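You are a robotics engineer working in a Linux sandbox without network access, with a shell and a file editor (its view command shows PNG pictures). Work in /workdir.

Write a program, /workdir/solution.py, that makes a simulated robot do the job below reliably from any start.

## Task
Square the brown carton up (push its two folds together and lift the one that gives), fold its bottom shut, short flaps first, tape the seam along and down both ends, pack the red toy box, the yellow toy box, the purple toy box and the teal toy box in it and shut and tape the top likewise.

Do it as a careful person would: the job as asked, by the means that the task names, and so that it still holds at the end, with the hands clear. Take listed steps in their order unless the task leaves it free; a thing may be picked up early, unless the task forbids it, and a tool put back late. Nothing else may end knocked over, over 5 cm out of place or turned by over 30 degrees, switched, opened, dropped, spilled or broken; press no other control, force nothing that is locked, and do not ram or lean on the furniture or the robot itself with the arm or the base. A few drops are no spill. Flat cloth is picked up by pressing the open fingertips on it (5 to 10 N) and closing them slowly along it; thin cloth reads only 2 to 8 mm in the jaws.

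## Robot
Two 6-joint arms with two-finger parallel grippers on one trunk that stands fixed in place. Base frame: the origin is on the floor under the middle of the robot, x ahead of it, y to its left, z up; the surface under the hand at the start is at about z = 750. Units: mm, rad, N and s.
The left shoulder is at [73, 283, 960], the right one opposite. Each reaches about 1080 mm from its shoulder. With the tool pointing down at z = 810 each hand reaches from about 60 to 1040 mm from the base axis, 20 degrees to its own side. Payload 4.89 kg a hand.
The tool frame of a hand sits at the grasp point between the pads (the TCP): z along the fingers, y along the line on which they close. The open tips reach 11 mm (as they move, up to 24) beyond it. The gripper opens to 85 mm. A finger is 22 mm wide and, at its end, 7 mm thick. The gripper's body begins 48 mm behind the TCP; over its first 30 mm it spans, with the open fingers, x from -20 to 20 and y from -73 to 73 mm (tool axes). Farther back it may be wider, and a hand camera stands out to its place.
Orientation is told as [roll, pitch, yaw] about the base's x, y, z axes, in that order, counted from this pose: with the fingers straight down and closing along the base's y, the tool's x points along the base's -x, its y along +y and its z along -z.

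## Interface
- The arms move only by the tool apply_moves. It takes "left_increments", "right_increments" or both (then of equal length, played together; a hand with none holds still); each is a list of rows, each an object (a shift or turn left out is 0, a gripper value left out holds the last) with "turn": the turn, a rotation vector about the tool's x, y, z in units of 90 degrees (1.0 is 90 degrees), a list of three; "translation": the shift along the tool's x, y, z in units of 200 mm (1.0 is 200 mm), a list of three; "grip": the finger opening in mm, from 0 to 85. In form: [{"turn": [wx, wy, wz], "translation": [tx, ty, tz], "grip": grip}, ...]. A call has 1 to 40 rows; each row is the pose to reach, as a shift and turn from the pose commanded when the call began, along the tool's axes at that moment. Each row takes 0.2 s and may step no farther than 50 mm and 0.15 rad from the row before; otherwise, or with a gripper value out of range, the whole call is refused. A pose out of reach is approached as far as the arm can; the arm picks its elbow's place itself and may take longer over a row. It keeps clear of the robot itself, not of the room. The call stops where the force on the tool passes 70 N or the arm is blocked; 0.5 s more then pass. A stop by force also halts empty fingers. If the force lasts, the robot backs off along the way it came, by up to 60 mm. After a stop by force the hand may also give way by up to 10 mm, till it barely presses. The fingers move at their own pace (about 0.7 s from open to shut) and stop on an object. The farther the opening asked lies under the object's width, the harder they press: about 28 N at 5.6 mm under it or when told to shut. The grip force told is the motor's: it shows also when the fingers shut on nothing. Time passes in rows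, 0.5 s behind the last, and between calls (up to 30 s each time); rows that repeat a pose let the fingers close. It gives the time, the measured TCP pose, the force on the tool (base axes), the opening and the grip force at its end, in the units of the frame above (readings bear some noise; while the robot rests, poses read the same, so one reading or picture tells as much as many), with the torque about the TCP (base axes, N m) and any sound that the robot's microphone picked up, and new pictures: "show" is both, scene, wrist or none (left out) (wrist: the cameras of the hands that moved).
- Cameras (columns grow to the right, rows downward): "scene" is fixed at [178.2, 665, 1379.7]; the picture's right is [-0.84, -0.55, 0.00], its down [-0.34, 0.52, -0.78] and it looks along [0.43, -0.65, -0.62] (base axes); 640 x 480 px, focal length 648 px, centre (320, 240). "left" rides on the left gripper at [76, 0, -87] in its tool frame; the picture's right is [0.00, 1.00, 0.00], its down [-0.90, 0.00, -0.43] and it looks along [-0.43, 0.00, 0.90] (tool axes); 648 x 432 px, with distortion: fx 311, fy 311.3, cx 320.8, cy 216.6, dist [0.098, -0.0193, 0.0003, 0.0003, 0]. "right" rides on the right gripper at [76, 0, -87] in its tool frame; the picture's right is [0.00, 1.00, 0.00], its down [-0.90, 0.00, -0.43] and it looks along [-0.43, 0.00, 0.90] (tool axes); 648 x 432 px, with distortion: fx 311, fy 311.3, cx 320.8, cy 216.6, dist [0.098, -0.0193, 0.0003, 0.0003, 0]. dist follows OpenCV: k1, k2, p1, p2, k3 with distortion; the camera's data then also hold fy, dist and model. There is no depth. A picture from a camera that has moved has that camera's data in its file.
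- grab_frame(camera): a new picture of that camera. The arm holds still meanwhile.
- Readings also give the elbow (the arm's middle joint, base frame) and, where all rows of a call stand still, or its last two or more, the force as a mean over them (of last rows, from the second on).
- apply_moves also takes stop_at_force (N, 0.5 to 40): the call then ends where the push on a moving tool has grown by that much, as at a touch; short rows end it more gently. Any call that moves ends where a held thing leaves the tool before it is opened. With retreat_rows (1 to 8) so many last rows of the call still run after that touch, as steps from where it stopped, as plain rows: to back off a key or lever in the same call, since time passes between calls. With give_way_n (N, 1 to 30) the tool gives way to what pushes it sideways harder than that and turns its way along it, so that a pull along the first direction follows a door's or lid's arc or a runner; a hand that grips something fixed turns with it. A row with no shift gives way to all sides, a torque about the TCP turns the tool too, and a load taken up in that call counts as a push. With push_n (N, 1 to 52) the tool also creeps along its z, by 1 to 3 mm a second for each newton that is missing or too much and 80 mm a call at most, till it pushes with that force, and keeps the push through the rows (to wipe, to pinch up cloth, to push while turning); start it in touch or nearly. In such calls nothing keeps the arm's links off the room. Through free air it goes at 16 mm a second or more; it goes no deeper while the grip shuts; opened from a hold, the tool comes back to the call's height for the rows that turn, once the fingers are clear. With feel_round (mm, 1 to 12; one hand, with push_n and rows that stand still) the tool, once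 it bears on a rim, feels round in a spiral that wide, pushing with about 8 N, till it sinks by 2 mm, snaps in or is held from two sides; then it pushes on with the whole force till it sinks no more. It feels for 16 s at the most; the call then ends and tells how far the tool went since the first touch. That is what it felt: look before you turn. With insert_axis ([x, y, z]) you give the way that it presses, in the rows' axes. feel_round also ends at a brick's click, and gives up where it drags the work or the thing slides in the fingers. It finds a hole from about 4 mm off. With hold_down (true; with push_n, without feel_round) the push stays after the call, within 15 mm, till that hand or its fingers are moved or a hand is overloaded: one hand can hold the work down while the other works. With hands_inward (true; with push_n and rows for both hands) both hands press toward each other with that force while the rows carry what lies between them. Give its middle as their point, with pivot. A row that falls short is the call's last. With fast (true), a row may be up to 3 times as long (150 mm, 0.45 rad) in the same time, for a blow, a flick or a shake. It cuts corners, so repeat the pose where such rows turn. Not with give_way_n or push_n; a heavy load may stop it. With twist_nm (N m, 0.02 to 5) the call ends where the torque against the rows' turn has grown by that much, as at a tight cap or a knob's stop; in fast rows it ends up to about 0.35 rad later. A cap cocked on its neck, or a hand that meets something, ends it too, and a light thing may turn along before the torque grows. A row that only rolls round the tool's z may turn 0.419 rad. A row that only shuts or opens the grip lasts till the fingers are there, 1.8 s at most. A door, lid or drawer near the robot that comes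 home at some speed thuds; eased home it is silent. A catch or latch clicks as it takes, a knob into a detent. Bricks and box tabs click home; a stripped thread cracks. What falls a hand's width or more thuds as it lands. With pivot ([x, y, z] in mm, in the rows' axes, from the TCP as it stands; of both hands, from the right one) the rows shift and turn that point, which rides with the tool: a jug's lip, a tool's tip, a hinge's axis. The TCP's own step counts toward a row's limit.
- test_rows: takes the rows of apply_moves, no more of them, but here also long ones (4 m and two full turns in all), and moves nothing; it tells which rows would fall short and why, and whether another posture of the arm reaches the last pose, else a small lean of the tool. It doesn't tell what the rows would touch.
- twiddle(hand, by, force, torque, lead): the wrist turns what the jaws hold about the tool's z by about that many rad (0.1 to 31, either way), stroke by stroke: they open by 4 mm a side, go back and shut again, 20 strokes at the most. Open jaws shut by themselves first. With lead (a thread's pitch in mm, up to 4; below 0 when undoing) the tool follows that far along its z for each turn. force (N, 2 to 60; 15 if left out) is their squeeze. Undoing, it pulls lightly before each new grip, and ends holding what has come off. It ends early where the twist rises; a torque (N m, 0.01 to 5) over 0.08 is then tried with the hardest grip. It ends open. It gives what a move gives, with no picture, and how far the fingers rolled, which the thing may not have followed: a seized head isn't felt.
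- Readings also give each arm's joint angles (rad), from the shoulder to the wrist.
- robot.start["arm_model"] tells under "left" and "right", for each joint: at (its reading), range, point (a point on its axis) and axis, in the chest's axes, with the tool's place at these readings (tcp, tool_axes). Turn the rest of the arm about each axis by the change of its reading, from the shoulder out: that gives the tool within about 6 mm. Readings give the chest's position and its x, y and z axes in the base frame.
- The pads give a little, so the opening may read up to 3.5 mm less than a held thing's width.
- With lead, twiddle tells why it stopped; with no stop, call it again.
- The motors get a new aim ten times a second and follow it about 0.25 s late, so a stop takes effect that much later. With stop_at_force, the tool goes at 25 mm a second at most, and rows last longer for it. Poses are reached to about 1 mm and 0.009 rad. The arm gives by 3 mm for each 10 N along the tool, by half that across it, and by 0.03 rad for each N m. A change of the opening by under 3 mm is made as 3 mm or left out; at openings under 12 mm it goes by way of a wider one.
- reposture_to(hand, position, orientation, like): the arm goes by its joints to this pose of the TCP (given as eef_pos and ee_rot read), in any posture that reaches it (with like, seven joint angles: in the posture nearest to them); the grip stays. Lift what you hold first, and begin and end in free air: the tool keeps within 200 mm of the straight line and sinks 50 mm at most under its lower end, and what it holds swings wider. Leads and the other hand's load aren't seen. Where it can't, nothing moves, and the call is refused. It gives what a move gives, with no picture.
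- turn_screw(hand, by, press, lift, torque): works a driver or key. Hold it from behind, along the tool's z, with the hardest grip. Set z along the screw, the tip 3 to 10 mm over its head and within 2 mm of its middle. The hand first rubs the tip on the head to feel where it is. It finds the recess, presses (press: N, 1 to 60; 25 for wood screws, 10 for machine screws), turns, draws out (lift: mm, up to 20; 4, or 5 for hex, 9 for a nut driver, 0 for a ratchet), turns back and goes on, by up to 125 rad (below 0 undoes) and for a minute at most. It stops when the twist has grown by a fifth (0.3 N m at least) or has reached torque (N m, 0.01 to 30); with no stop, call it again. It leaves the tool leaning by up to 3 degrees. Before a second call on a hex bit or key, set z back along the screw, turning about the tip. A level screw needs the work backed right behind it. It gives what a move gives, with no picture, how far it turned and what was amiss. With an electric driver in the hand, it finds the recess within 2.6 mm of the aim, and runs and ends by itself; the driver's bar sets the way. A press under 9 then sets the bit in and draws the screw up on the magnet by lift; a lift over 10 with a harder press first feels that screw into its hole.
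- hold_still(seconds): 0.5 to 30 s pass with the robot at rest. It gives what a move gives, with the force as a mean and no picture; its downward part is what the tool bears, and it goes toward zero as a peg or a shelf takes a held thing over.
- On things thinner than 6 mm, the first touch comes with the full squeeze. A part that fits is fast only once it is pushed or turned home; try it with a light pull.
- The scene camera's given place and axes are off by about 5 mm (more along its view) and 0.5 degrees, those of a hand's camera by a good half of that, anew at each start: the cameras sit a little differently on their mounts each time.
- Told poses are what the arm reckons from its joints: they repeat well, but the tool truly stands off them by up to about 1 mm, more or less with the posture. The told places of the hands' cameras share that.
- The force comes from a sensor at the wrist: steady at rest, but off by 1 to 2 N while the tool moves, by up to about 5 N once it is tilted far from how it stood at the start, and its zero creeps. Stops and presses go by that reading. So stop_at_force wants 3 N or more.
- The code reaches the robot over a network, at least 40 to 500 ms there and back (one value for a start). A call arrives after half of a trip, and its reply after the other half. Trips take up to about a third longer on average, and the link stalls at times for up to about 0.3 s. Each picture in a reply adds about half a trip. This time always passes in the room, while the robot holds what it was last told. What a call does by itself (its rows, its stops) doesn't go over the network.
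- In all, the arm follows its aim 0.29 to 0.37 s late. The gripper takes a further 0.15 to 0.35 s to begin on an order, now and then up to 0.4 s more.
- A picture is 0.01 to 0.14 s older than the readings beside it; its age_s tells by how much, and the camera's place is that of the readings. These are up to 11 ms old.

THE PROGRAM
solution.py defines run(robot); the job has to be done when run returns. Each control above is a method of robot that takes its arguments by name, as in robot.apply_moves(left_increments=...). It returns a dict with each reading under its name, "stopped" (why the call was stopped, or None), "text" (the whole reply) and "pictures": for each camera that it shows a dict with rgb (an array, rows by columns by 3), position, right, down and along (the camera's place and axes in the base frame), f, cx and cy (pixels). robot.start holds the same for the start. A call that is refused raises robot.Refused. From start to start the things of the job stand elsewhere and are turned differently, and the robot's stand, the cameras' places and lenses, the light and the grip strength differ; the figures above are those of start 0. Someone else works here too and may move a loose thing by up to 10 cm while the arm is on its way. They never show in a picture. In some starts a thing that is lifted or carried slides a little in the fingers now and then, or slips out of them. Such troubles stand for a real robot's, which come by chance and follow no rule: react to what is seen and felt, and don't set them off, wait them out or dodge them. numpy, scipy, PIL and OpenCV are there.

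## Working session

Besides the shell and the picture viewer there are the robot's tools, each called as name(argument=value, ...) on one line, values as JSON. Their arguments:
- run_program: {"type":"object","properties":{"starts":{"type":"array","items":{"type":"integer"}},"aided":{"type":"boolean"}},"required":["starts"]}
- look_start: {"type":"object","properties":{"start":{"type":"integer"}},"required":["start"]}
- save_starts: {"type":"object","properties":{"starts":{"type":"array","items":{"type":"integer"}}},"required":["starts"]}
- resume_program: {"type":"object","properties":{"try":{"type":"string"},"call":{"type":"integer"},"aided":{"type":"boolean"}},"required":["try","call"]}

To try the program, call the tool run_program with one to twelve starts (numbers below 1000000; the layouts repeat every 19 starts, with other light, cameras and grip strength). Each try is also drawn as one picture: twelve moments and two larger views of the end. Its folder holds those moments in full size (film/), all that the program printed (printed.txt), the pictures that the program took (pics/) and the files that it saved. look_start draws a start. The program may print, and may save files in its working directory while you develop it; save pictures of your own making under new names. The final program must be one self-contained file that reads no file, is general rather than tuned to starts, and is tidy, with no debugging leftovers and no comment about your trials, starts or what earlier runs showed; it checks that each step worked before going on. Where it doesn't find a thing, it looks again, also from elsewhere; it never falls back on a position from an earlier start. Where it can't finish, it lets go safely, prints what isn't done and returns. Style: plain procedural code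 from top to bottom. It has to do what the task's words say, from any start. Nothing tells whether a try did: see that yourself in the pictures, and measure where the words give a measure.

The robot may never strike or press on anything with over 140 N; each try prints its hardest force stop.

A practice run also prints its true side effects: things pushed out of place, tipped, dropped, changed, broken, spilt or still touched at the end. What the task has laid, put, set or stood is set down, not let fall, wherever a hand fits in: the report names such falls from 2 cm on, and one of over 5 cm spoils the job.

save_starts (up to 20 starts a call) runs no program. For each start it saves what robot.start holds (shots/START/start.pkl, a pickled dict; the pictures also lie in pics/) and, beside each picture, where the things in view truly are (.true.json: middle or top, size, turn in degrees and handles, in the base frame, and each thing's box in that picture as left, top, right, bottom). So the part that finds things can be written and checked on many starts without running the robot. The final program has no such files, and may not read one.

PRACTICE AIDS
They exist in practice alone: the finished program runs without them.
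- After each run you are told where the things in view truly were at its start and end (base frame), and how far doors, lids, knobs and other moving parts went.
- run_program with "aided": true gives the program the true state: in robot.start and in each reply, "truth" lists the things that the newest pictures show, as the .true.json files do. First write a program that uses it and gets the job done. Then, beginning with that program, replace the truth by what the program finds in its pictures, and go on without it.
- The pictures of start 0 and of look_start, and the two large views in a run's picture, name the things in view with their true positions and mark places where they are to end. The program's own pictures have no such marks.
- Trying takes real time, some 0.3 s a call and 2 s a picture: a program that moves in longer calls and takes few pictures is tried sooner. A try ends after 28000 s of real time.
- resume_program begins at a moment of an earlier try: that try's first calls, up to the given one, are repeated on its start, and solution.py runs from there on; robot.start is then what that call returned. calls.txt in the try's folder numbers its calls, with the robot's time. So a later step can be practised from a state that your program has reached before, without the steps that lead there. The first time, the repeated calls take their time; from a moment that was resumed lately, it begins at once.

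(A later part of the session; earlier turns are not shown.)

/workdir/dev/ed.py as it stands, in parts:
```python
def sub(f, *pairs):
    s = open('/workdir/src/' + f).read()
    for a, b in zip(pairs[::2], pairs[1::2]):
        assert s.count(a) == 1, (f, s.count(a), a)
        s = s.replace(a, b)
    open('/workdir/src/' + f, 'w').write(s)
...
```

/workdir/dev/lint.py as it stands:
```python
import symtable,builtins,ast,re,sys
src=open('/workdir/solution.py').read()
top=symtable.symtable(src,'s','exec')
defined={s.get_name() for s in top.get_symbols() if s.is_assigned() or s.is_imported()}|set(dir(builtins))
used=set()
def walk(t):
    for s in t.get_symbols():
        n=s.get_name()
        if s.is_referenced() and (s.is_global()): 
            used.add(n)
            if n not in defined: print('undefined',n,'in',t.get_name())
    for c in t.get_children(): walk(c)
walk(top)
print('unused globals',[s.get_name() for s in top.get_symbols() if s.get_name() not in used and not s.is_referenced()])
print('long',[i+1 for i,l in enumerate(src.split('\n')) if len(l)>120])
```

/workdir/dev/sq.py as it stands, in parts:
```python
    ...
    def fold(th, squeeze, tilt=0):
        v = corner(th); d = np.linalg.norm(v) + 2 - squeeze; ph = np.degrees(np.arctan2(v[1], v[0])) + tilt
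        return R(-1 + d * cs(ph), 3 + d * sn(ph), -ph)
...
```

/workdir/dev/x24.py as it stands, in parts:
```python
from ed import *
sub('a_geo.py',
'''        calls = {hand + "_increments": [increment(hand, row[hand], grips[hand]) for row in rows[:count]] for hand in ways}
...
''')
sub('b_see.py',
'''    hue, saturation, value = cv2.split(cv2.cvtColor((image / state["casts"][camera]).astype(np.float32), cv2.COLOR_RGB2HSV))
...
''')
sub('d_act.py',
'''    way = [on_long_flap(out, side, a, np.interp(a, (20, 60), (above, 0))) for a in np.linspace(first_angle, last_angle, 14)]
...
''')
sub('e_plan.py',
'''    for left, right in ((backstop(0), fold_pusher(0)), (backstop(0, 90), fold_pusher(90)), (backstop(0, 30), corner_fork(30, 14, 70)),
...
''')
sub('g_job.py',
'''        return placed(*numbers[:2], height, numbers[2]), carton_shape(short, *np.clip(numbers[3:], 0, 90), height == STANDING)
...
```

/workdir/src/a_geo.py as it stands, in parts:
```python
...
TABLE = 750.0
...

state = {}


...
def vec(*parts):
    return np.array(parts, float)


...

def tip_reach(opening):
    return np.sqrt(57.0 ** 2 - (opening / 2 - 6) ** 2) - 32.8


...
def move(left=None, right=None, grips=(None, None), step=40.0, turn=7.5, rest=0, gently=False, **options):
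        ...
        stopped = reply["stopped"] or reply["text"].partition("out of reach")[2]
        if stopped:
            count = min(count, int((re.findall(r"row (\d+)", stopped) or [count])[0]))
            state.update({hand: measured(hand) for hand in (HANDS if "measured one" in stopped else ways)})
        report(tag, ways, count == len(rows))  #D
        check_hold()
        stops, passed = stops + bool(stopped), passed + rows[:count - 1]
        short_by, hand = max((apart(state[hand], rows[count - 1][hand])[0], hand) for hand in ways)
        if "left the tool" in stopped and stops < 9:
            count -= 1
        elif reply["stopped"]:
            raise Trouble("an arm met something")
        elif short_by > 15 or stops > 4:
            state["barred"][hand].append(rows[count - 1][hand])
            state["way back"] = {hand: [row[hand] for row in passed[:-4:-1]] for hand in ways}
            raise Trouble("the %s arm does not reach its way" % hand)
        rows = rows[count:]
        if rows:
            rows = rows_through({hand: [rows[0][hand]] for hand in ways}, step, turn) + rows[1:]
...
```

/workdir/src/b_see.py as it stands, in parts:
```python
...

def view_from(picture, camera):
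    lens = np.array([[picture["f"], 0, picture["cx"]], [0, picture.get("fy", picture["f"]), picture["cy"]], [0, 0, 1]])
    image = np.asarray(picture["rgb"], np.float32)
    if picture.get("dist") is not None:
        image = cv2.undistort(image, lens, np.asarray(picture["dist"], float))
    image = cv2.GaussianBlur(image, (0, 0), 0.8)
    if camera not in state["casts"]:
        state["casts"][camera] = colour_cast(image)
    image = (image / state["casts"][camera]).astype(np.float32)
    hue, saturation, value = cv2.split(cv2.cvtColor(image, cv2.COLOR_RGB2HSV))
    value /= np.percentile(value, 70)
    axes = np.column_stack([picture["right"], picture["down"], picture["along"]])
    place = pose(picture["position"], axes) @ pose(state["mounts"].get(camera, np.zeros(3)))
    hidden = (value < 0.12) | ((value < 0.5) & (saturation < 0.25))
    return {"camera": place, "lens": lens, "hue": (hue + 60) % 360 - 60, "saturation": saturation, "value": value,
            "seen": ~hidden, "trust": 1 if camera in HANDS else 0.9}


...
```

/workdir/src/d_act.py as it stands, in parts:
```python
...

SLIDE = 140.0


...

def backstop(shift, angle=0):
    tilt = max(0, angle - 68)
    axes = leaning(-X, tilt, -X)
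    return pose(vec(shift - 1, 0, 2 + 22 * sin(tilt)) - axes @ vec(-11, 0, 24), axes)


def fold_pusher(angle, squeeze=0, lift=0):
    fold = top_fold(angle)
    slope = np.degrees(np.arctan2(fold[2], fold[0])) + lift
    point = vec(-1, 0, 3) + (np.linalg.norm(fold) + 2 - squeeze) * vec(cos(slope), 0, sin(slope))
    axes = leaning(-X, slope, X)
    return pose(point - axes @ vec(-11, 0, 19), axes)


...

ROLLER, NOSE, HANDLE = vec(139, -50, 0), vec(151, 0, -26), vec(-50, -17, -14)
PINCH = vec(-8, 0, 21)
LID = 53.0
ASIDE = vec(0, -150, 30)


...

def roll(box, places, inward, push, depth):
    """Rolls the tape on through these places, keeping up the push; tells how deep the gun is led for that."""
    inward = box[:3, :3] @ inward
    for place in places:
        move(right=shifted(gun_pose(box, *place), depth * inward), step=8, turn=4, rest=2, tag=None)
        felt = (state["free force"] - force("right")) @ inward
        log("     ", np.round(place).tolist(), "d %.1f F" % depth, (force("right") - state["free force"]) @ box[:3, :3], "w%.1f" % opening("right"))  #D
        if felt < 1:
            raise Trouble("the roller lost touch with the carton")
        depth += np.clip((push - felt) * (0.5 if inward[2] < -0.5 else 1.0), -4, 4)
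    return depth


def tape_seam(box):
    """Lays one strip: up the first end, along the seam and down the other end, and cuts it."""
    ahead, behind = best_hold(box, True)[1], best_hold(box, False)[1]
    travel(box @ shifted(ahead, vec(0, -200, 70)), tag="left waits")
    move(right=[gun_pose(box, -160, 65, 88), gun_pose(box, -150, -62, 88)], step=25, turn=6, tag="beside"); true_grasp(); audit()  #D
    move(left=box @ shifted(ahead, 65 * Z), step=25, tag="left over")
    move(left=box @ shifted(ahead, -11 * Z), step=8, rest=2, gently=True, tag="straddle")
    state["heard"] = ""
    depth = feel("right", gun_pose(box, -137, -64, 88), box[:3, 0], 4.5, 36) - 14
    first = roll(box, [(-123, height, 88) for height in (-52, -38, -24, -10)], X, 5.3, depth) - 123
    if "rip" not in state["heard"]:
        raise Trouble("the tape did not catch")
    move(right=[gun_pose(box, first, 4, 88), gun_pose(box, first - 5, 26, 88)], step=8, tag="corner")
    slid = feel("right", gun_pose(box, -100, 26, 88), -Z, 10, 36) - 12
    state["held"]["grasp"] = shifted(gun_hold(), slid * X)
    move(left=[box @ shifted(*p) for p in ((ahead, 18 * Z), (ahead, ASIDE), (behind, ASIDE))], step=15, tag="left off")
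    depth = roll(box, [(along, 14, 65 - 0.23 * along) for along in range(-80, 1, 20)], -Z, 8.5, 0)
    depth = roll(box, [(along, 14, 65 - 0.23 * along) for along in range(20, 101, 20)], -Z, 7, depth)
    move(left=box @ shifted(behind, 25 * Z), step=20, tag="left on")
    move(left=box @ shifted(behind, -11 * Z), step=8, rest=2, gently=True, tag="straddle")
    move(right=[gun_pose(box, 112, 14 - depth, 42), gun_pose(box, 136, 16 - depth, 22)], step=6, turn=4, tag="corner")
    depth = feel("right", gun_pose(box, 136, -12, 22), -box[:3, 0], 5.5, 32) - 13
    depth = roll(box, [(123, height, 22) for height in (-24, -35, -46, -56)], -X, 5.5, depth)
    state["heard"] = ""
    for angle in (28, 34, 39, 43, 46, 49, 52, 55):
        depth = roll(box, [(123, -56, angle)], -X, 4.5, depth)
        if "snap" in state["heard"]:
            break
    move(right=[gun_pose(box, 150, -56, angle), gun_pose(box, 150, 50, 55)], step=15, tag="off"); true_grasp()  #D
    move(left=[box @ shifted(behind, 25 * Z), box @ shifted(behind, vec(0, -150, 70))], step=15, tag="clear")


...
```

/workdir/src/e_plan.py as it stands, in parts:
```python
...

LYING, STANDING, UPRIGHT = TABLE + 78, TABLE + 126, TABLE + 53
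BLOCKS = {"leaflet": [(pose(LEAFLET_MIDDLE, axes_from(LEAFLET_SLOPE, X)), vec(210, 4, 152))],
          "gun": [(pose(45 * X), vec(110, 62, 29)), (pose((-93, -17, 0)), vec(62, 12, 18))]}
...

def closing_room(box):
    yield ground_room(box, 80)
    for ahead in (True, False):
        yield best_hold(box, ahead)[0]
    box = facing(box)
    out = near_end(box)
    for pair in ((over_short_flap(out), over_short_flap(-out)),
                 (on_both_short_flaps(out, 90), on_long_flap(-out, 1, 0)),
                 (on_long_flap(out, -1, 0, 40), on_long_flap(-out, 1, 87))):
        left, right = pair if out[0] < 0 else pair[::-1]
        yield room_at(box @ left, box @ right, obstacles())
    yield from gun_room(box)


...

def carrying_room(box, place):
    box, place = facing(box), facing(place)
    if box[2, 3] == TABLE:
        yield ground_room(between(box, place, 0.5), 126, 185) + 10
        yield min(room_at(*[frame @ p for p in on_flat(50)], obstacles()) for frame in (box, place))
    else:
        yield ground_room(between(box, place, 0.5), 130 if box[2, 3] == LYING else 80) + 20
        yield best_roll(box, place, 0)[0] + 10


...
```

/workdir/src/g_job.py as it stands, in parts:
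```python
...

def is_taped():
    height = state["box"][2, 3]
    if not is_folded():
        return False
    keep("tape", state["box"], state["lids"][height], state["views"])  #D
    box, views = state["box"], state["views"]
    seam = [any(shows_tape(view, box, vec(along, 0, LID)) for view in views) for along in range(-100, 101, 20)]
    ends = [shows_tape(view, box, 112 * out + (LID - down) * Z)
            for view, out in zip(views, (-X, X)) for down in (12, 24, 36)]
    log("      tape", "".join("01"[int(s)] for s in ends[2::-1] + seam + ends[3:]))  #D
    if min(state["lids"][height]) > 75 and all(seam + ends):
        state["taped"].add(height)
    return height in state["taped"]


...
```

```bash
cd /workdir; cat > dev/x25.py <<'E'
from ed import *
sub('a_geo.py',
'''state = {}
''','''# What the program knows as it goes along:
#   left, right           the hands' commanded poses
#   box, angle, lids      the carton's frame and the angles of its walls and flaps
#   places, fallen, held  the other things: where they rest, where they were lost, which is in a hand
#   casts, mounts, views  the cameras' colour casts and offsets, and the newest views of the carton
#   barred, way back      poses that an arm did not reach, and the way by which it came
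state = {}
''',
'''        if "left the tool" in stopped and stops < 9:
            count -= 1
''','''        if "left the tool" in stopped and stops < 9:
            count -= 1  # The fingers only came off something that they lay against: that row is done again.
''',
'''def tip_reach(opening):
''','''def tip_reach(opening):
    """How far the fingertips reach beyond the TCP."""
''')
sub('b_see.py','''def view_from(picture, camera):
''','''def view_from(picture, camera):
    """A picture without distortion and colour cast, with the camera's data; "seen" leaves out the dark arms."""
''')
sub('d_act.py','''SLIDE = 140.0
''','''SLIDE = 140.0  # how far the tube is let slide to the right while it is bent square
''',
'''def backstop(shift, angle=0):
''','''def backstop(shift, angle=0):
    """The left hand's shut fingers behind the left fold."""
''',
'''def fold_pusher(angle, squeeze=0, lift=0):
''','''def fold_pusher(angle, squeeze=0, lift=0):
    """The right hand's shut fingers against the right fold."""
''',
'''ROLLER, NOSE, HANDLE = vec(139, -50, 0), vec(151, 0, -26), vec(-50, -17, -14)
PINCH = vec(-8, 0, 21)
LID = 53.0
ASIDE = vec(0, -150, 30)
''','''ROLLER, NOSE, HANDLE = vec(139, -50, 0), vec(151, 0, -26), vec(-50, -17, -14)  # in the gun's frame
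PINCH = vec(-8, 0, 21)  # where the pads hold the handle, in the tool's frame
LID = 53.0  # the shut flaps' height over the carton's middle
ASIDE = vec(0, -150, 30)  # where the left hand waits while the gun passes
''',
'''def roll(box, places, inward, push, depth):''','''def roll_tape(box, places, inward, push, depth):''',
'''    first = roll(box,''','''    first = roll_tape(box,''',
'''    depth = roll(box, [(along, 14, 65 - 0.23 * along) for along in range(-80''','''    depth = roll_tape(box, [(along, 14, 65 - 0.23 * along) for along in range(-80''',
'''    depth = roll(box, [(along, 14, 65 - 0.23 * along) for along in range(20''','''    depth = roll_tape(box, [(along, 14, 65 - 0.23 * along) for along in range(20''',
'''    depth = roll(box, [(123, height''','''    depth = roll_tape(box, [(123, height''',
'''        depth = roll(box, [(123, -56''','''        depth = roll_tape(box, [(123, -56''')
sub('e_plan.py','''LYING, STANDING, UPRIGHT = TABLE + 78, TABLE + 126, TABLE + 53
''','''# The height of the carton's middle: on a long wall, bottom up on its open flaps, on its shut bottom.
LYING, STANDING, UPRIGHT = TABLE + 78, TABLE + 126, TABLE + 53
''',
'''def closing_room(box):
''','''def closing_room(box):
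    """The room to fold the flaps and to tape them."""
''',
'''def carrying_room(box, place):
''','''def carrying_room(box, place):
    """The room to take the carton to another place."""
''')
sub('g_job.py','''def is_taped():
''','''def is_taped():
    """Sees whether the flaps lie shut under tape that runs along the seam and down both ends."""
''')
E
cd dev; python3 x25.py; sed -i 's/^def roll(box/def roll_tape(box/' dry.py; cd ../src; grep -n "SLIDE" d_act.py | head -3; python3 build.py final; cd ..; python3 dev/lint.py; grep -n "#" solution.py | grep -v "# -----"; sed -n '/^def back_off/,$p' solution.py
```

```text
3:SLIDE = 140.0  # how far the tube is let slide to the right while it is bent square
69:        shift = min(SLIDE, 160 * (cos(start) - cos(angle)))
ok 1741
unused globals ['run']
long []
25:# What the program knows as it goes along:
26:#   left, right           the hands' commanded poses
27:#   box, angle, lids      the carton's frame and the angles of its walls and flaps
28:#   places, fallen, held  the other things: where they rest, where they were lost, which is in a hand
29:#   casts, mounts, views  the cameras' colour casts and offsets, and the newest views of the carton
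30:#   barred, way back      poses that an arm did not reach, and the way by which it came
187:            count -= 1  # The fingers only came off something that they lay against: that row is done again.
323:    # After a stop the commanded pose is known only roughly; in free air it can be read off.
376:# The ways in which a thing can rest, by the height of its middle; the usual one comes first.
385:# hue from, hue to, least saturation
615:# x, y, z and radius
680:SLIDE = 140.0  # how far the tube is let slide to the right while it is bent square
869:ROLLER, NOSE, HANDLE = vec(139, -50, 0), vec(151, 0, -26), vec(-50, -17, -14)  # in the gun's frame
870:PINCH = vec(-8, 0, 21)  # where the pads hold the handle, in the tool's frame
871:LID = 53.0  # the shut flaps' height over the carton's middle
872:ASIDE = vec(0, -150, 30)  # where the left hand waits while the gun passes
1161:# The height of the carton's middle: on a long wall, bottom up on its open flaps, on its shut bottom.
def back_off():
    """Draws both hands back, sets down what they hold and takes them clear."""
    if state.get("way back"):
        attempt(move, **state["way back"], step=15)
    for hand in HANDS[::-1]:
        attempt(move_hand, hand, state[hand] @ pose(-45 * Z), step=15)
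    if state["held"]:
        attempt(put_back)
    attempt(travel, resting("left"), resting("right"))


def attempt(action, *arguments, **options):
    try:
        action(*arguments, **options)
    except (Trouble, state["robot"].Refused) as trouble:
        print("Trouble:", trouble)


def until(check, action):
    """Acts till the check holds; tells whether it does."""
    for tries_left in range(6, -1, -1):
        try:
            if state["held"]:
                put_back()
            if check():
                return True
            if tries_left:
                action()
        except (Trouble, state["robot"].Refused) as trouble:
            print("Trouble:", trouble)
            back_off()
    return False


def run(robot):
    state.clear()
    state.update(robot=robot, reply=robot.start, heard="", held=None, views=None, casts={}, mounts={}, places={},
                 loose={"gun", *TOYS}, fallen={},
                 barred={hand: [] for hand in HANDS}, lids={STANDING: (0, 0, 0), UPRIGHT: (0, 0, 0)}, taped=set())
    state.update({hand: measured(hand) for hand in HANDS})
    steps = [("find the things on the table", knows_the_table, get_to_know_the_table),
             ("square the carton up", is_square, square_up),
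             ("stand it bottom up", partial(stands, STANDING), roll_over),
             ("fold its bottom shut", is_folded, fold_shut),
             ("tape its bottom", is_taped, tape),
             ("put the tape gun back", gun_is_back, fetch_gun),
             ("turn the carton over", partial(stands, UPRIGHT), roll_over),
             *[("pack the " + NAMES[toy], partial(is_packed, toy), partial(pack, toy)) for toy in TOYS],
             ("fold its top shut", is_folded, fold_shut),
             ("tape its top", is_taped, tape),
             ("put the tape gun back", gun_is_back, fetch_gun)]
    for number, (name, check, action) in enumerate(steps):
        if not until(check, action):
            print("Not done:", "; ".join(step[0] for step in steps[number:]))
            break
        print("Done:", name)
    attempt(travel, resting("left"), resting("right"))
```

```bash
cd /workdir; time python3 dev/dry.py 0 v 0 3
```

```text
0 (51s): [sq -1] [roll1 20@514,-285,-100] [fold1 46@581,-218,150] [roll2 33@494,-225,-80] [fold2 26@514,-285,-130]
3 (65s): [sq 3] [roll1 30@674,-164,-80] [fold1 27@627,-150,135] [roll2 21@667,-190,-70] [roll3 27@667,-190,-70] [red 24@634,-164,-50] [fold2 17@681,-130,135] [tape2 21@681,-130,135]
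real	1m5.403s
user	1m55.089s
sys	0m0.113s
```

```bash
cd /workdir; cp solution.py dev/final_v1.py; md5sum solution.py
```

```text
bcb19fc3e52fcf86f4755397d2abb445  solution.py
```

run_program(starts=[200,201,202,203,204,205,206,207,208,209,210,211])

```text
start 200: the program ran to its end; ended at 1445 s after 615 calls; force stops 0; side effects: none; picture: runs/082_start200/film.png
truly, at the start (base frame, mm): brown carton middle [343.0, -178.0, 752.0], turned -82.0 degrees; red toy box middle [265.0, 11.0, 770.0], turned 23.0 degrees; brown carton inside top [299.0, -185.0, 828.0], turned -82.0 degrees; yellow toy box middle [477.0, 18.0, 770.0], turned 180.0 degrees; purple toy box middle [604.0, 97.0, 770.0], turned -120.0 degrees; teal toy box middle [466.0, 199.0, 770.0], turned 54.0 degrees; leaflet middle [675.0, -203.0, 883.0], turned -75.0 degrees; brown carton back top flap middle [453.0, -313.0, 761.0], turned to 0.0 degrees (shut 90.0, open 0.0); brown carton back wall middle [365.0, -326.0, 761.0], turned to 178.0 degrees (shut 90.0, open 0.0); brown carton front top flap middle [431.0, -165.0, 752.0], turned to 0.0 degrees (shut 90.0, open 0.0); red tape gun middle [416.0, -571.0, 779.0], turned 10.0 degrees; brown carton left top flap middle [422.0, -131.0, 758.0], turned to 0.0 degrees (shut 90.0, open 0.0); brown carton back bottom flap middle [277.0, -340.0, 761.0], turned to 0.0 degrees (shut 90.0, open 0.0); brown carton left wall middle [338.0, -143.0, 758.0], turned to 2.0 degrees (shut 90.0, open 0.0)
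truly, at the end (base frame, mm): brown carton middle [485.0, -100.0, 802.0], turned -112.0 degrees; red tape gun middle [428.0, -565.0, 779.0], turned 10.0 degrees
truly, parts that move: brown carton back top flap turns from 90 (shut) to 0 (open) degrees: 0 at the start, -0.1 to 90.3 on the way, 90 at the end; brown carton back wall turns from 90 (shut) to 0 (open) degrees: 178 at the start, 45 to 178 on the way, 90.5 at the end; brown carton front top flap turns from 90 (shut) to 0 (open) degrees: 0 at the start, 0 to 90.3 on the way, 90 at the end; brown carton left top flap turns from 90 (shut) to 0 (open) degrees: 0 at the start, 0 to 90.7 on the way, 89.7 at the end; brown carton back bottom flap turns from 90 (shut) to 0 (open) degrees: 0 at the start, 0 to 90.3 on the way, 90 at the end; brown carton left wall turns from 90 (shut) to 0 (open) degrees: 2 at the start, 2 to 135 on the way, 89.5 at the end; brown carton left bottom flap turns from 90 (shut) to 0 (open) degrees: 0 at the start, 0 to 90.7 on the way, 89.7 at the end; brown carton front bottom flap turns from 90 (shut) to 0 (open) degrees: 0 at the start, 0 to 90.3 on the way, 90 at the end
Done: find the things on the table
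Done: square the carton up
Done: stand it bottom up
Done: fold its bottom shut
Done: tape its bottom
Done: put the tape gun back
Done: turn the carton over
Done: pack the red toy box
Done: pack the yellow toy box
Done: pack the purple toy box
Done: pack the teal toy box
Done: fold its top shut
Done: tape its top
Done: put the tape gun back

start 201: the program ran to its end; ended at 1395 s after 655 calls; force stops 0; side effects: none; picture: runs/082_start201/film.png
truly, at the start (base frame, mm): brown carton middle [560.0, -121.0, 752.0], turned -81.0 degrees; red toy box middle [446.0, 94.0, 770.0], turned 92.0 degrees; brown carton inside top [516.0, -128.0, 828.0], turned -81.0 degrees; yellow toy box middle [454.0, 290.0, 770.0], turned -174.0 degrees; purple toy box middle [594.0, 130.0, 770.0], turned 112.0 degrees; teal toy box middle [560.0, 254.0, 770.0], turned 172.0 degrees; brown carton left wall middle [555.0, -87.0, 758.0], turned to 2.0 degrees (shut 90.0, open 0.0); brown carton left bottom flap middle [471.0, -100.0, 758.0], turned to 0.0 degrees (shut 90.0, open 0.0); brown carton front bottom flap middle [472.0, -135.0, 752.0], turned to 0.0 degrees (shut 90.0, open 0.0); brown carton back wall middle [584.0, -269.0, 761.0], turned to 178.0 degrees (shut 90.0, open 0.0); brown carton back bottom flap middle [496.0, -283.0, 761.0], turned to 0.0 degrees (shut 90.0, open 0.0); brown carton left top flap middle [639.0, -73.0, 758.0], turned to 0.0 degrees (shut 90.0, open 0.0); brown carton front top flap middle [648.0, -107.0, 752.0], turned to 0.0 degrees (shut 90.0, open 0.0); brown carton right wall middle [589.0, -304.0, 754.0], turned to 2.0 degrees (shut 90.0, open 0.0); brown carton back top flap middle [671.0, -256.0, 761.0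], turned to 0.0 degrees (shut 90.0, open 0.0); brown carton right bottom flap middle [505.0, -317.0, 754.0], turned to -0.0 degrees (shut 90.0, open 0.0)
truly, at the end (base frame, mm): brown carton middle [598.0, -234.0, 802.0], turned -120.0 degrees; red tape gun middle [535.0, -516.0, 779.0], turned 10.0 degrees
truly, parts that move: brown carton left wall turns from 90 (shut) to 0 (open) degrees: 2 at the start, 2 to 135 on the way, 90.2 at the end; brown carton left bottom flap turns from 90 (shut) to 0 (open) degrees: 0 at the start, 0 to 90.6 on the way, 89.7 at the end; brown carton front bottom flap turns from 90 (shut) to 0 (open) degrees: 0 at the start, 0 to 90.3 on the way, 90 at the end; brown carton back wall turns from 90 (shut) to 0 (open) degrees: 178 at the start, 45 to 178 on the way, 89.8 at the end; brown carton back bottom flap turns from 90 (shut) to 0 (open) degrees: 0 at the start, 0 to 90.3 on the way, 90 at the end; brown carton left top flap turns from 90 (shut) to 0 (open) degrees: 0 at the start, 0 to 90 on the way, 89.7 at the end; brown carton front top flap turns from 90 (shut) to 0 (open) degrees: 0 at the start, 0 to 90.3 on the way, 90 at the end; brown carton right wall turns from 90 (shut) to 0 (open) degrees: 2 at the start, 2 to 135 on the way, 90.2 at the end
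Done: find the things on the table
Done: square the carton up
Done: stand it bottom up
Done: fold its bottom shut
Done: tape its bottom
Done: put the tape gun back
Done: turn the carton over
Trouble: an arm met something
Done: pack the red toy box
Done: pack the yellow toy box
Done: pack the purple toy box
Done: pack the teal toy box
Done: fold its top shut
Done: tape its top
Done: put the tape gun back

start 202: the program ran to its end; ended at 1528 s after 721 calls; force stops 0; side effects: none; picture: runs/082_start202/film.png
truly, at the start (base frame, mm): brown carton middle [434.0, -29.0, 752.0], turned -69.0 degrees; red toy box middle [601.0, 167.0, 770.0], turned -44.0 degrees; brown carton inside top [392.0, -45.0, 828.0], turned -69.0 degrees; yellow toy box middle [619.0, 32.0, 770.0], turned -136.0 degrees; purple toy box middle [482.0, 322.0, 770.0], turned 144.0 degrees; teal toy box middle [351.0, 270.0, 770.0], turned 75.0 degrees; leaflet middle [799.0, -202.0, 883.0], turned -88.0 degrees; brown carton back top flap middle [571.0, -138.0, 761.0], turned to 0.0 degrees (shut 90.0, open 0.0); brown carton front top flap middle [517.0, 3.0, 752.0], turned to 0.0 degrees (shut 90.0, open 0.0); brown carton back wall middle [488.0, -169.0, 761.0], turned to 178.0 degrees (shut 90.0, open 0.0); brown carton left top flap middle [501.0, 34.0, 758.0], turned to 0.0 degrees (shut 90.0, open 0.0); brown carton left wall middle [422.0, 4.0, 758.0], turned to 2.0 degrees (shut 90.0, open 0.0); brown carton back bottom flap middle [404.0, -201.0, 761.0], turned to 0.0 degrees (shut 90.0, open 0.0); brown carton front bottom flap middle [351.0, -61.0, 752.0], turned to 0.0 degrees (shut 90.0, open 0.0); brown carton left bottom flap middle [342.0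, -26.0, 758.0], turned to 0.0 degrees (shut 90.0, open 0.0)
truly, at the end (base frame, mm): brown carton middle [536.0, -130.0, 802.0], turned -111.0 degrees; red tape gun middle [479.0, -515.0, 779.0], turned 9.0 degrees
truly, parts that move: brown carton back top flap turns from 90 (shut) to 0 (open) degrees: 0 at the start, 0 to 90.3 on the way, 90 at the end; brown carton front top flap turns from 90 (shut) to 0 (open) degrees: 0 at the start, -0.1 to 90.3 on the way, 90 at the end; brown carton back wall turns from 90 (shut) to 0 (open) degrees: 178 at the start, 45 to 178 on the way, 90.5 at the end; brown carton left top flap turns from 90 (shut) to 0 (open) degrees: 0 at the start, 0 to 90.2 on the way, 89.7 at the end; brown carton left wall turns from 90 (shut) to 0 (open) degrees: 2 at the start, 2 to 135 on the way, 89.5 at the end; brown carton back bottom flap turns from 90 (shut) to 0 (open) degrees: 0 at the start, -0.2 to 90.3 on the way, 90 at the end; brown carton front bottom flap turns from 90 (shut) to 0 (open) degrees: 0 at the start, 0 to 90.3 on the way, 90 at the end; brown carton left bottom flap turns from 90 (shut) to 0 (open) degrees: 0 at the start, 0 to 90.6 on the way, 89.7 at the end
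Done: find the things on the table
Done: square the carton up
Done: stand it bottom up
Done: fold its bottom shut
Done: tape its bottom
Done: put the tape gun back
Done: turn the carton over
Done: pack the red toy box
Done: pack the yellow toy box
Trouble: the purple toy box slipped out of the fingers
Trouble: the purple toy box slipped out of the fingers
Done: pack the purple toy box
Done: pack the teal toy box
Done: fold its top shut
Trouble: the tape gun slipped out of the fingers
Done: tape its top
Done: put the tape gun back

start 203: the program ran to its end; ended at 1380 s after 613 calls; force stops 0; side effects: none; picture: runs/082_start203/film.png
truly, at the start (base frame, mm): red toy box middle [410.0, 137.0, 770.0], turned -122.0 degrees; brown carton inside top [368.0, -70.0, 828.0], turned -80.0 degrees; yellow toy box middle [337.0, 294.0, 770.0], turned 101.0 degrees; purple toy box middle [540.0, 225.0, 770.0], turned -178.0 degrees; teal toy box middle [280.0, 166.0, 770.0], turned -136.0 degrees; leaflet middle [768.0, -4.0, 883.0], turned -89.0 degrees; brown carton back top flap middle [525.0, -194.0, 761.0], turned to 0.0 degrees (shut 90.0, open 0.0); brown carton right top flap middle [528.0, -229.0, 754.0], turned to -0.0 degrees (shut 90.0, open 0.0); brown carton front top flap middle [499.0, -46.0, 752.0], turned to 0.0 degrees (shut 90.0, open 0.0); brown carton left top flap middle [489.0, -12.0, 758.0], turned to 0.0 degrees (shut 90.0, open 0.0); brown carton back wall middle [438.0, -209.0, 761.0], turned to 178.0 degrees (shut 90.0, open 0.0); brown carton right wall middle [444.0, -244.0, 754.0], turned to 2.0 degrees (shut 90.0, open 0.0); brown carton left wall middle [405.0, -27.0, 758.0], turned to 2.0 degrees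 (shut 90.0, open 0.0); brown carton back bottom flap middle [351.0, -225.0, 761.0], turned to 0.0 degrees (shut 90.0, open 0.0); brown carton right bottom flap middle [361.0, -259.0, 754.0], turned to -0.0 degrees (shut 90.0, open 0.0); brown carton front bottom flap middle [324.0, -77.0, 752.0], turned to 0.0 degrees (shut 90.0, open 0.0)
truly, at the end (base frame, mm): brown carton middle [538.0, -176.0, 802.0], turned -120.0 degrees; red tape gun middle [425.0, -467.0, 779.0], turned 9.0 degrees
truly, parts that move: brown carton back top flap turns from 90 (shut) to 0 (open) degrees: 0 at the start, 0 to 90.3 on the way, 90 at the end; brown carton right top flap turns from 90 (shut) to 0 (open) degrees: -0 at the start, -0 to 90 on the way, 89.7 at the end; brown carton front top flap turns from 90 (shut) to 0 (open) degrees: 0 at the start, -0.5 to 90.3 on the way, 90 at the end; brown carton left top flap turns from 90 (shut) to 0 (open) degrees: 0 at the start, 0 to 90.1 on the way, 89.7 at the end; brown carton back wall turns from 90 (shut) to 0 (open) degrees: 178 at the start, 45 to 178 on the way, 90.5 at the end; brown carton right wall turns from 90 (shut) to 0 (open) degrees: 2 at the start, 2 to 135 on the way, 89.5 at the end; brown carton left wall turns from 90 (shut) to 0 (open) degrees: 2 at the start, 2 to 135 on the way, 89.5 at the end; brown carton back bottom flap turns from 90 (shut) to 0 (open) degrees: 0 at the start, -0.3 to 90.3 on the way, 90 at the end
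Done: find the things on the table
Done: square the carton up
Done: stand it bottom up
Done: fold its bottom shut
Done: tape its bottom
Done: put the tape gun back
Done: turn the carton over
Done: pack the red toy box
Done: pack the yellow toy box
Done: pack the purple toy box
Done: pack the teal toy box
Done: fold its top shut
Done: tape its top
Done: put the tape gun back

start 204: the program ran to its end; ended at 1352 s after 622 calls; force stops 0; side effects: none; picture: runs/082_start204/film.png
truly, at the start (base frame, mm): brown carton middle [537.0, -260.0, 752.0], turned -90.0 degrees; red toy box middle [452.0, -73.0, 770.0], turned -14.0 degrees; brown carton inside top [492.0, -260.0, 828.0], turned -90.0 degrees; yellow toy box middle [466.0, 83.0, 770.0], turned 56.0 degrees; purple toy box middle [697.0, -98.0, 770.0], turned -178.0 degrees; teal toy box middle [618.0, 134.0, 770.0], turned 141.0 degrees; brown carton back top flap middle [626.0, -410.0, 761.0], turned to 0.0 degrees (shut 90.0, open 0.0); brown carton back wall middle [537.0, -410.0, 761.0], turned to 178.0 degrees (shut 90.0, open 0.0); brown carton back bottom flap middle [448.0, -410.0, 761.0], turned to 0.0 degrees (shut 90.0, open 0.0); brown carton front top flap middle [626.0, -260.0, 752.0], turned to 0.0 degrees (shut 90.0, open 0.0); brown carton left top flap middle [622.0, -225.0, 758.0], turned to 0.0 degrees (shut 90.0, open 0.0); brown carton left wall middle [537.0, -225.0, 758.0], turned to 2.0 degrees (shut 90.0, open 0.0); leaflet middle [871.0, -335.0, 883.0], turned -90.0 degrees; brown carton front bottom flap middle [448.0, -260.0, 752.0], turned to 0.0 degrees (shut 90.0, open 0.0); brown carton left bottom flap middle [452.0, -225.0, 758.0],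 turned to 0.0 degrees (shut 90.0, open 0.0); red tape gun middle [566.0, -671.0, 779.0], turned 10.0 degrees
truly, at the end (base frame, mm): brown carton middle [609.0, -291.0, 802.0], turned -117.0 degrees; brown carton right top flap middle [508.0, -322.0, 849.0], turned to 89.7 degrees (shut 90.0, open 0.0); brown carton right wall middle [491.0, -356.0, 802.0], turned to 90.3 degrees (shut 90.0, open 0.0)
truly, parts that move: brown carton back top flap turns from 90 (shut) to 0 (open) degrees: 0 at the start, 0 to 90.3 on the way, 89.9 at the end; brown carton back wall turns from 90 (shut) to 0 (open) degrees: 178 at the start, 45 to 178 on the way, 89.7 at the end; brown carton back bottom flap turns from 90 (shut) to 0 (open) degrees: 0 at the start, -0.1 to 90.3 on the way, 90 at the end; brown carton front top flap turns from 90 (shut) to 0 (open) degrees: 0 at the start, -0.3 to 90.3 on the way, 90 at the end; brown carton left top flap turns from 90 (shut) to 0 (open) degrees: 0 at the start, 0 to 90.8 on the way, 89.7 at the end; brown carton left wall turns from 90 (shut) to 0 (open) degrees: 2 at the start, 2 to 135 on the way, 90.3 at the end; brown carton front bottom flap turns from 90 (shut) to 0 (open) degrees: 0 at the start, 0 to 90.3 on the way, 89.9 at the end; brown carton left bottom flap turns from 90 (shut) to 0 (open) degrees: 0 at the start, 0 to 90.4 on the way, 89.7 at the end
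Done: find the things on the table
Done: square the carton up
Done: stand it bottom up
Done: fold its bottom shut
Done: tape its bottom
Done: put the tape gun back
Done: turn the carton over
Done: pack the red toy box
Done: pack the yellow toy box
Done: pack the purple toy box
Done: pack the teal toy box
Done: fold its top shut
Done: tape its top
Done: put the tape gun back

start 205: the program ran to its end; ended at 1315 s after 619 calls; force stops 0; side effects: none; picture: runs/082_start205/film.png
truly, at the start (base frame, mm): red toy box middle [469.0, 94.0, 770.0], turned -107.0 degrees; brown carton inside top [460.0, -285.0, 828.0], turned -55.0 degrees; yellow toy box middle [451.0, -46.0, 770.0], turned -155.0 degrees; purple toy box middle [642.0, -26.0, 770.0], turned -106.0 degrees; teal toy box middle [595.0, 115.0, 770.0], turned 86.0 degrees; brown carton back wall middle [582.0, -383.0, 761.0], turned to 178.0 degrees (shut 90.0, open 0.0); brown carton back top flap middle [655.0, -332.0, 761.0], turned to 0.0 degrees (shut 90.0, open 0.0); brown carton front top flap middle [570.0, -209.0, 752.0], turned to 0.0 degrees (shut 90.0, open 0.0); brown carton left wall middle [477.0, -230.0, 758.0], turned to 2.0 degrees (shut 90.0, open 0.0); brown carton back bottom flap middle [509.0, -433.0, 761.0], turned to 0.0 degrees (shut 90.0, open 0.0); brown carton left top flap middle [547.0, -182.0, 758.0], turned to 0.0 degrees (shut 90.0, open 0.0); brown carton right bottom flap middle [532.0, -460.0, 754.0], turned to -0.0 degrees (shut 90.0, open 0.0); brown carton front bottom flap middle [424.0, -310.0, 752.0], turned to 0.0 degrees (shut 90.0, open 0.0); brown carton left bottom flap middle [407.0, -279.0, 758.0], turned to 0.0 degrees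 (shut 90.0, open 0.0); leaflet middle [863.0, -186.0, 883.0], turned -92.0 degrees; red tape gun middle [516.0, -621.0, 779.0], turned 10.0 degrees
truly, at the end (base frame, mm): brown carton middle [563.0, -338.0, 802.0], turned -131.0 degrees; brown carton right top flap middle [458.0, -343.0, 849.0], turned to 90.0 degrees (shut 90.0, open 0.0); brown carton right wall middle [432.0, -371.0, 802.0], turned to 90.5 degrees (shut 90.0, open 0.0); red tape gun middle [533.0, -621.0, 779.0], turned 10.0 degrees; brown carton front top flap middle [535.0, -313.0, 853.0], turned to 90.3 degrees (shut 90.0, open 0.0); brown carton back top flap middle [477.0, -261.0, 853.0], turned to 89.8 degrees (shut 90.0, open 0.0)
truly, parts that move: brown carton back wall turns from 90 (shut) to 0 (open) degrees: 178 at the start, 45 to 178 on the way, 89.5 at the end; brown carton back top flap turns from 90 (shut) to 0 (open) degrees: 0 at the start, -0.1 to 90.3 on the way, 89.8 at the end; brown carton front top flap turns from 90 (shut) to 0 (open) degrees: 0 at the start, -0.7 to 90.3 on the way, 90.3 at the end; brown carton left wall turns from 90 (shut) to 0 (open) degrees: 2 at the start, 2 to 135 on the way, 90.5 at the end; brown carton back bottom flap turns from 90 (shut) to 0 (open) degrees: 0 at the start, 0 to 90.3 on the way, 90 at the end; brown carton left top flap turns from 90 (shut) to 0 (open) degrees: 0 at the start, 0 to 90.4 on the way, 89.9 at the end; brown carton right bottom flap turns from 90 (shut) to 0 (open) degrees: -0 at the start, -0 to 91.2 on the way, 89.7 at the end; brown carton front bottom flap turns from 90 (shut) to 0 (open) degrees: 0 at the start, 0 to 90.3 on the way, 89.9 at the end
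Done: find the things on the table
Done: square the carton up
Done: stand it bottom up
Done: fold its bottom shut
Done: tape its bottom
Done: put the tape gun back
Done: turn the carton over
Done: pack the red toy box
Done: pack the yellow toy box
Done: pack the purple toy box
Done: pack the teal toy box
Done: fold its top shut
Done: tape its top
Done: put the tape gun back

start 206: the program ran to its end; ended at 1571 s after 676 calls; force stops 0; side effects: none; picture: runs/082_start206/film.png
truly, at the start (base frame, mm): brown carton middle [737.0, -164.0, 752.0], turned -41.0 degrees; red toy box middle [537.0, -128.0, 770.0], turned -35.0 degrees; brown carton inside top [708.0, -198.0, 828.0], turned -41.0 degrees; yellow toy box middle [397.0, 3.0, 770.0], turned 156.0 degrees; purple toy box middle [622.0, 18.0, 770.0], turned -15.0 degrees; teal toy box middle [719.0, 171.0, 770.0], turned 132.0 degrees; brown carton left bottom flap middle [655.0, -205.0, 758.0], turned to 0.0 degrees (shut 90.0, open 0.0); brown carton front bottom flap middle [678.0, -231.0, 752.0], turned to 0.0 degrees (shut 90.0, open 0.0); brown carton left top flap middle [767.0, -77.0, 758.0], turned to 0.0 degrees (shut 90.0, open 0.0); leaflet middle [993.0, 66.0, 883.0], turned -42.0 degrees; brown carton back bottom flap middle [791.0, -330.0, 761.0], turned to 0.0 degrees (shut 90.0, open 0.0); brown carton left wall middle [711.0, -141.0, 758.0], turned to 2.0 degrees (shut 90.0, open 0.0); brown carton front top flap middle [796.0, -97.0, 752.0], turned to 0.0 degrees (shut 90.0, open 0.0); brown carton back wall middle [850.0, -263.0, 761.0], turned to 178.0 degrees (shut 90.0, open 0.0); brown carton back top flap middle [908.0, -196.0, 761.0], turned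 to 0.0 degrees (shut 90.0, open 0.0)
truly, at the end (base frame, mm): brown carton middle [734.0, -62.0, 802.0], turned -43.0 degrees
truly, parts that move: brown carton left bottom flap turns from 90 (shut) to 0 (open) degrees: 0 at the start, 0 to 90 on the way, 89.7 at the end; brown carton front bottom flap turns from 90 (shut) to 0 (open) degrees: 0 at the start, -0.1 to 90.3 on the way, 89.9 at the end; brown carton left top flap turns from 90 (shut) to 0 (open) degrees: 0 at the start, 0 to 90 on the way, 89.9 at the end; brown carton back bottom flap turns from 90 (shut) to 0 (open) degrees: 0 at the start, -0.1 to 90.3 on the way, 90 at the end; brown carton left wall turns from 90 (shut) to 0 (open) degrees: 2 at the start, 2 to 135 on the way, 90.1 at the end; brown carton front top flap turns from 90 (shut) to 0 (open) degrees: 0 at the start, 0 to 90.3 on the way, 90.2 at the end; brown carton back wall turns from 90 (shut) to 0 (open) degrees: 178 at the start, 45 to 178 on the way, 89.9 at the end; brown carton back top flap turns from 90 (shut) to 0 (open) degrees: 0 at the start, 0 to 90.3 on the way, 89.7 at the end
Done: find the things on the table
Done: square the carton up
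Done: stand it bottom up
Done: fold its bottom shut
Done: tape its bottom
Done: put the tape gun back
Done: turn the carton over
Done: pack the red toy box
Done: pack the yellow toy box
Done: pack the purple toy box
Done: pack the teal toy box
Done: fold its top shut
Done: tape its top
Done: put the tape gun back

start 207: the program ran to its end; ended at 1386 s after 623 calls; force stops 0; side effects: none; picture: runs/082_start207/film.png
truly, at the start (base frame, mm): brown carton middle [503.0, -231.0, 752.0], turned -96.0 degrees; red toy box middle [506.0, -50.0, 770.0], turned 77.0 degrees; brown carton inside top [458.0, -227.0, 828.0], turned -96.0 degrees; yellow toy box middle [446.0, 60.0, 770.0], turned 70.0 degrees; purple toy box middle [580.0, 76.0, 770.0], turned 98.0 degrees; teal toy box middle [665.0, 220.0, 770.0], turned -146.0 degrees; brown carton left top flap middle [591.0, -205.0, 758.0], turned to 0.0 degrees (shut 90.0, open 0.0); brown carton front top flap middle [591.0, -240.0, 752.0], turned to 0.0 degrees (shut 90.0, open 0.0); brown carton left wall middle [506.0, -196.0, 758.0], turned to 2.0 degrees (shut 90.0, open 0.0); brown carton back top flap middle [576.0, -389.0, 761.0], turned to 0.0 degrees (shut 90.0, open 0.0); brown carton back wall middle [487.0, -380.0, 761.0], turned to 178.0 degrees (shut 90.0, open 0.0); brown carton left bottom flap middle [422.0, -188.0, 758.0], turned to 0.0 degrees (shut 90.0, open 0.0); brown carton front bottom flap middle [414.0, -222.0, 752.0], turned to 0.0 degrees (shut 90.0, open 0.0); leaflet middle [843.0, -226.0, 883.0], turned -97.0 degrees; brown carton right wall middle [484.0, -415.0, 754.0], turned to 2.0 degrees (shut 90.0, open 0.0); brown carton back bottom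 flap middle [399.0, -371.0, 761.0], turned to 0.0 degrees (shut 90.0, open 0.0)
truly, at the end (base frame, mm): brown carton middle [554.0, -359.0, 802.0], turned -131.0 degrees; brown carton right top flap middle [448.0, -365.0, 849.0], turned to 89.7 degrees (shut 90.0, open 0.0); brown carton right wall middle [423.0, -394.0, 802.0], turned to 90.2 degrees (shut 90.0, open 0.0); brown carton front top flap middle [525.0, -335.0, 853.0], turned to 90.0 degrees (shut 90.0, open 0.0); brown carton back top flap middle [467.0, -283.0, 853.0], turned to 90.0 degrees (shut 90.0, open 0.0); red tape gun middle [584.0, -620.0, 779.0], turned 10.0 degrees
truly, parts that move: brown carton left top flap turns from 90 (shut) to 0 (open) degrees: 0 at the start, 0 to 90 on the way, 89.7 at the end; brown carton front top flap turns from 90 (shut) to 0 (open) degrees: 0 at the start, -0.5 to 90.3 on the way, 90 at the end; brown carton left wall turns from 90 (shut) to 0 (open) degrees: 2 at the start, 2 to 135 on the way, 90.2 at the end; brown carton back top flap turns from 90 (shut) to 0 (open) degrees: 0 at the start, -0.3 to 90.3 on the way, 90 at the end; brown carton back wall turns from 90 (shut) to 0 (open) degrees: 178 at the start, 45 to 178 on the way, 89.8 at the end; brown carton left bottom flap turns from 90 (shut) to 0 (open) degrees: 0 at the start, 0 to 91.2 on the way, 89.7 at the end; brown carton front bottom flap turns from 90 (shut) to 0 (open) degrees: 0 at the start, 0 to 90.3 on the way, 89.9 at the end; brown carton right wall turns from 90 (shut) to 0 (open) degrees: 2 at the start, 2 to 135 on the way, 90.2 at the end
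Done: find the things on the table
Done: square the carton up
Done: stand it bottom up
Done: fold its bottom shut
Done: tape its bottom
Done: put the tape gun back
Done: turn the carton over
Done: pack the red toy box
Done: pack the yellow toy box
Done: pack the purple toy box
Done: pack the teal toy box
Done: fold its top shut
Done: tape its top
Done: put the tape gun back

start 208: the program ran to its end; ended at 1671 s after 770 calls; force stops 0; side effects: none; picture: runs/082_start208/film.png
truly, at the start (base frame, mm): red toy box middle [481.0, 73.0, 770.0], turned -25.0 degrees; brown carton inside top [402.0, -99.0, 828.0], turned -101.0 degrees; yellow toy box middle [333.0, 246.0, 770.0], turned 55.0 degrees; purple toy box middle [636.0, 169.0, 770.0], turned 30.0 degrees; teal toy box middle [519.0, 245.0, 770.0], turned -30.0 degrees; brown carton back top flap middle [504.0, -272.0, 761.0], turned to 0.0 degrees (shut 90.0, open 0.0); brown carton front top flap middle [533.0, -125.0, 752.0], turned to 0.0 degrees (shut 90.0, open 0.0); brown carton back wall middle [417.0, -255.0, 761.0], turned to 178.0 degrees (shut 90.0, open 0.0); brown carton left top flap middle [536.0, -89.0, 758.0], turned to 0.0 degrees (shut 90.0, open 0.0); brown carton right top flap middle [494.0, -306.0, 754.0], turned to -0.0 degrees (shut 90.0, open 0.0); leaflet middle [771.0, -185.0, 883.0], turned -90.0 degrees; brown carton left wall middle [453.0, -73.0, 758.0], turned to 2.0 degrees (shut 90.0, open 0.0); brown carton right wall middle [410.0, -289.0, 754.0], turned to 2.0 degrees (shut 90.0, open 0.0); brown carton back bottom flap middle [330.0, -238.0, 761.0], turned to 0.0 degrees (shut 90.0, open 0.0); brown carton front bottom flap middle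 [359.0, -91.0, 752.0], turned to 0.0 degrees (shut 90.0, open 0.0); brown carton left bottom flap middle [369.0, -57.0, 758.0], turned to 0.0 degrees (shut 90.0, open 0.0)
truly, at the end (base frame, mm): brown carton middle [519.0, -243.0, 802.0], turned -121.0 degrees; red tape gun middle [485.0, -521.0, 779.0], turned 10.0 degrees; brown carton right top flap middle [415.0, -267.0, 849.0], turned to 89.9 degrees (shut 90.0, open 0.0); brown carton right wall middle [395.0, -299.0, 802.0], turned to 89.4 degrees (shut 90.0, open 0.0)
truly, parts that move: brown carton back top flap turns from 90 (shut) to 0 (open) degrees: 0 at the start, 0 to 90.3 on the way, 90.2 at the end; brown carton front top flap turns from 90 (shut) to 0 (open) degrees: 0 at the start, -0.3 to 90.3 on the way, 90.2 at the end; brown carton back wall turns from 90 (shut) to 0 (open) degrees: 178 at the start, 45 to 178 on the way, 90.6 at the end; brown carton left top flap turns from 90 (shut) to 0 (open) degrees: 0 at the start, 0 to 90 on the way, 89.9 at the end; brown carton right top flap turns from 90 (shut) to 0 (open) degrees: -0 at the start, -0 to 90 on the way, 89.9 at the end; brown carton left wall turns from 90 (shut) to 0 (open) degrees: 2 at the start, 2 to 135 on the way, 89.4 at the end; brown carton right wall turns from 90 (shut) to 0 (open) degrees: 2 at the start, 2 to 135 on the way, 89.4 at the end; brown carton back bottom flap turns from 90 (shut) to 0 (open) degrees: 0 at the start, -0.6 to 90.3 on the way, 90 at the end
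Done: find the things on the table
Done: square the carton up
Done: stand it bottom up
Done: fold its bottom shut
Done: tape its bottom
Done: put the tape gun back
Done: turn the carton over
Done: pack the red toy box
Done: pack the yellow toy box
Trouble: the toy box does not go down to its place
Done: pack the purple toy box
Done: pack the teal toy box
Trouble: the right arm does not reach its way
Done: fold its top shut
Trouble: the tape gun slipped out of the fingers
Done: tape its top
Done: put the tape gun back

start 209: the program ran to its end; ended at 1360 s after 668 calls; force stops 0; side effects: none; picture: runs/082_start209/film.png
truly, at the start (base frame, mm): brown carton middle [521.0, -210.0, 752.0], turned -95.0 degrees; red toy box middle [406.0, 64.0, 770.0], turned 171.0 degrees; brown carton inside top [477.0, -206.0, 828.0], turned -95.0 degrees; yellow toy box middle [465.0, 261.0, 770.0], turned -133.0 degrees; purple toy box middle [653.0, 80.0, 770.0], turned 80.0 degrees; teal toy box middle [538.0, 66.0, 770.0], turned 9.0 degrees; brown carton back top flap middle [596.0, -367.0, 761.0], turned to 0.0 degrees (shut 90.0, open 0.0); leaflet middle [857.0, -169.0, 883.0], turned -85.0 degrees; brown carton back wall middle [508.0, -359.0, 761.0], turned to 178.0 degrees (shut 90.0, open 0.0); brown carton front top flap middle [610.0, -218.0, 752.0], turned to 0.0 degrees (shut 90.0, open 0.0); brown carton left top flap middle [609.0, -183.0, 758.0], turned to 0.0 degrees (shut 90.0, open 0.0); red tape gun middle [516.0, -571.0, 779.0], turned 10.0 degrees; brown carton left wall middle [525.0, -175.0, 758.0], turned to 2.0 degrees (shut 90.0, open 0.0); brown carton back bottom flap middle [419.0, -351.0, 761.0], turned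 to 0.0 degrees (shut 90.0, open 0.0); brown carton front bottom flap middle [433.0, -202.0, 752.0], turned to 0.0 degrees (shut 90.0, open 0.0); brown carton left bottom flap middle [440.0, -167.0, 758.0], turned to 0.0 degrees (shut 90.0, open 0.0)
truly, at the end (base frame, mm): brown carton middle [574.0, -339.0, 802.0], turned -131.0 degrees; brown carton right top flap middle [469.0, -344.0, 849.0], turned to 89.7 degrees (shut 90.0, open 0.0); brown carton right wall middle [443.0, -372.0, 802.0], turned to 90.4 degrees (shut 90.0, open 0.0); red tape gun middle [533.0, -568.0, 779.0], turned 10.0 degrees; brown carton front top flap middle [546.0, -314.0, 853.0], turned to 90.0 degrees (shut 90.0, open 0.0); brown carton back top flap middle [489.0, -262.0, 853.0], turned to 90.0 degrees (shut 90.0, open 0.0)
truly, parts that move: brown carton back top flap turns from 90 (shut) to 0 (open) degrees: 0 at the start, 0 to 90.3 on the way, 90 at the end; brown carton back wall turns from 90 (shut) to 0 (open) degrees: 178 at the start, 45 to 178 on the way, 89.6 at the end; brown carton front top flap turns from 90 (shut) to 0 (open) degrees: 0 at the start, -0.2 to 90.3 on the way, 90 at the end; brown carton left top flap turns from 90 (shut) to 0 (open) degrees: 0 at the start, 0 to 90 on the way, 89.7 at the end; brown carton left wall turns from 90 (shut) to 0 (open) degrees: 2 at the start, 2 to 135 on the way, 90.4 at the end; brown carton back bottom flap turns from 90 (shut) to 0 (open) degrees: 0 at the start, 0 to 90.3 on the way, 90 at the end; brown carton front bottom flap turns from 90 (shut) to 0 (open) degrees: 0 at the start, 0 to 90.3 on the way, 90 at the end; brown carton left bottom flap turns from 90 (shut) to 0 (open) degrees: 0 at the start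, 0 to 90.8 on the way, 89.7 at the end
Done: find the things on the table
Done: square the carton up
Done: stand it bottom up
Done: fold its bottom shut
Done: tape its bottom
Done: put the tape gun back
Done: turn the carton over
Done: pack the red toy box
Done: pack the yellow toy box
Trouble: the purple toy box slipped out of the fingers
Done: pack the purple toy box
Done: pack the teal toy box
Done: fold its top shut
Done: tape its top
Done: put the tape gun back

start 210: the program ran to its end; ended at 1362 s after 620 calls; force stops 0; side effects: none; picture: runs/082_start210/film.png
truly, at the start (base frame, mm): brown carton middle [487.0, -160.0, 752.0], turned -90.0 degrees; red toy box middle [440.0, 224.0, 770.0], turned -95.0 degrees; brown carton inside top [442.0, -160.0, 828.0], turned -90.0 degrees; yellow toy box middle [604.0, 19.0, 770.0], turned 106.0 degrees; purple toy box middle [596.0, 206.0, 770.0], turned 90.0 degrees; teal toy box middle [382.0, 90.0, 770.0], turned 116.0 degrees; leaflet middle [821.0, -235.0, 883.0], turned -90.0 degrees; brown carton back top flap middle [576.0, -310.0, 761.0], turned to 0.0 degrees (shut 90.0, open 0.0); brown carton front top flap middle [576.0, -160.0, 752.0], turned to 0.0 degrees (shut 90.0, open 0.0); brown carton left top flap middle [572.0, -125.0, 758.0], turned to 0.0 degrees (shut 90.0, open 0.0); brown carton back wall middle [487.0, -310.0, 761.0], turned to 178.0 degrees (shut 90.0, open 0.0); brown carton left wall middle [487.0, -125.0, 758.0], turned to 2.0 degrees (shut 90.0, open 0.0); brown carton back bottom flap middle [398.0, -310.0, 761.0], turned to 0.0 degrees (shut 90.0, open 0.0); brown carton front bottom flap middle [398.0, -160.0, 752.0], turned to 0.0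 degrees (shut 90.0, open 0.0); brown carton left bottom flap middle [402.0, -125.0, 758.0], turned to 0.0 degrees (shut 90.0, open 0.0); red tape gun middle [516.0, -571.0, 779.0], turned 10.0 degrees
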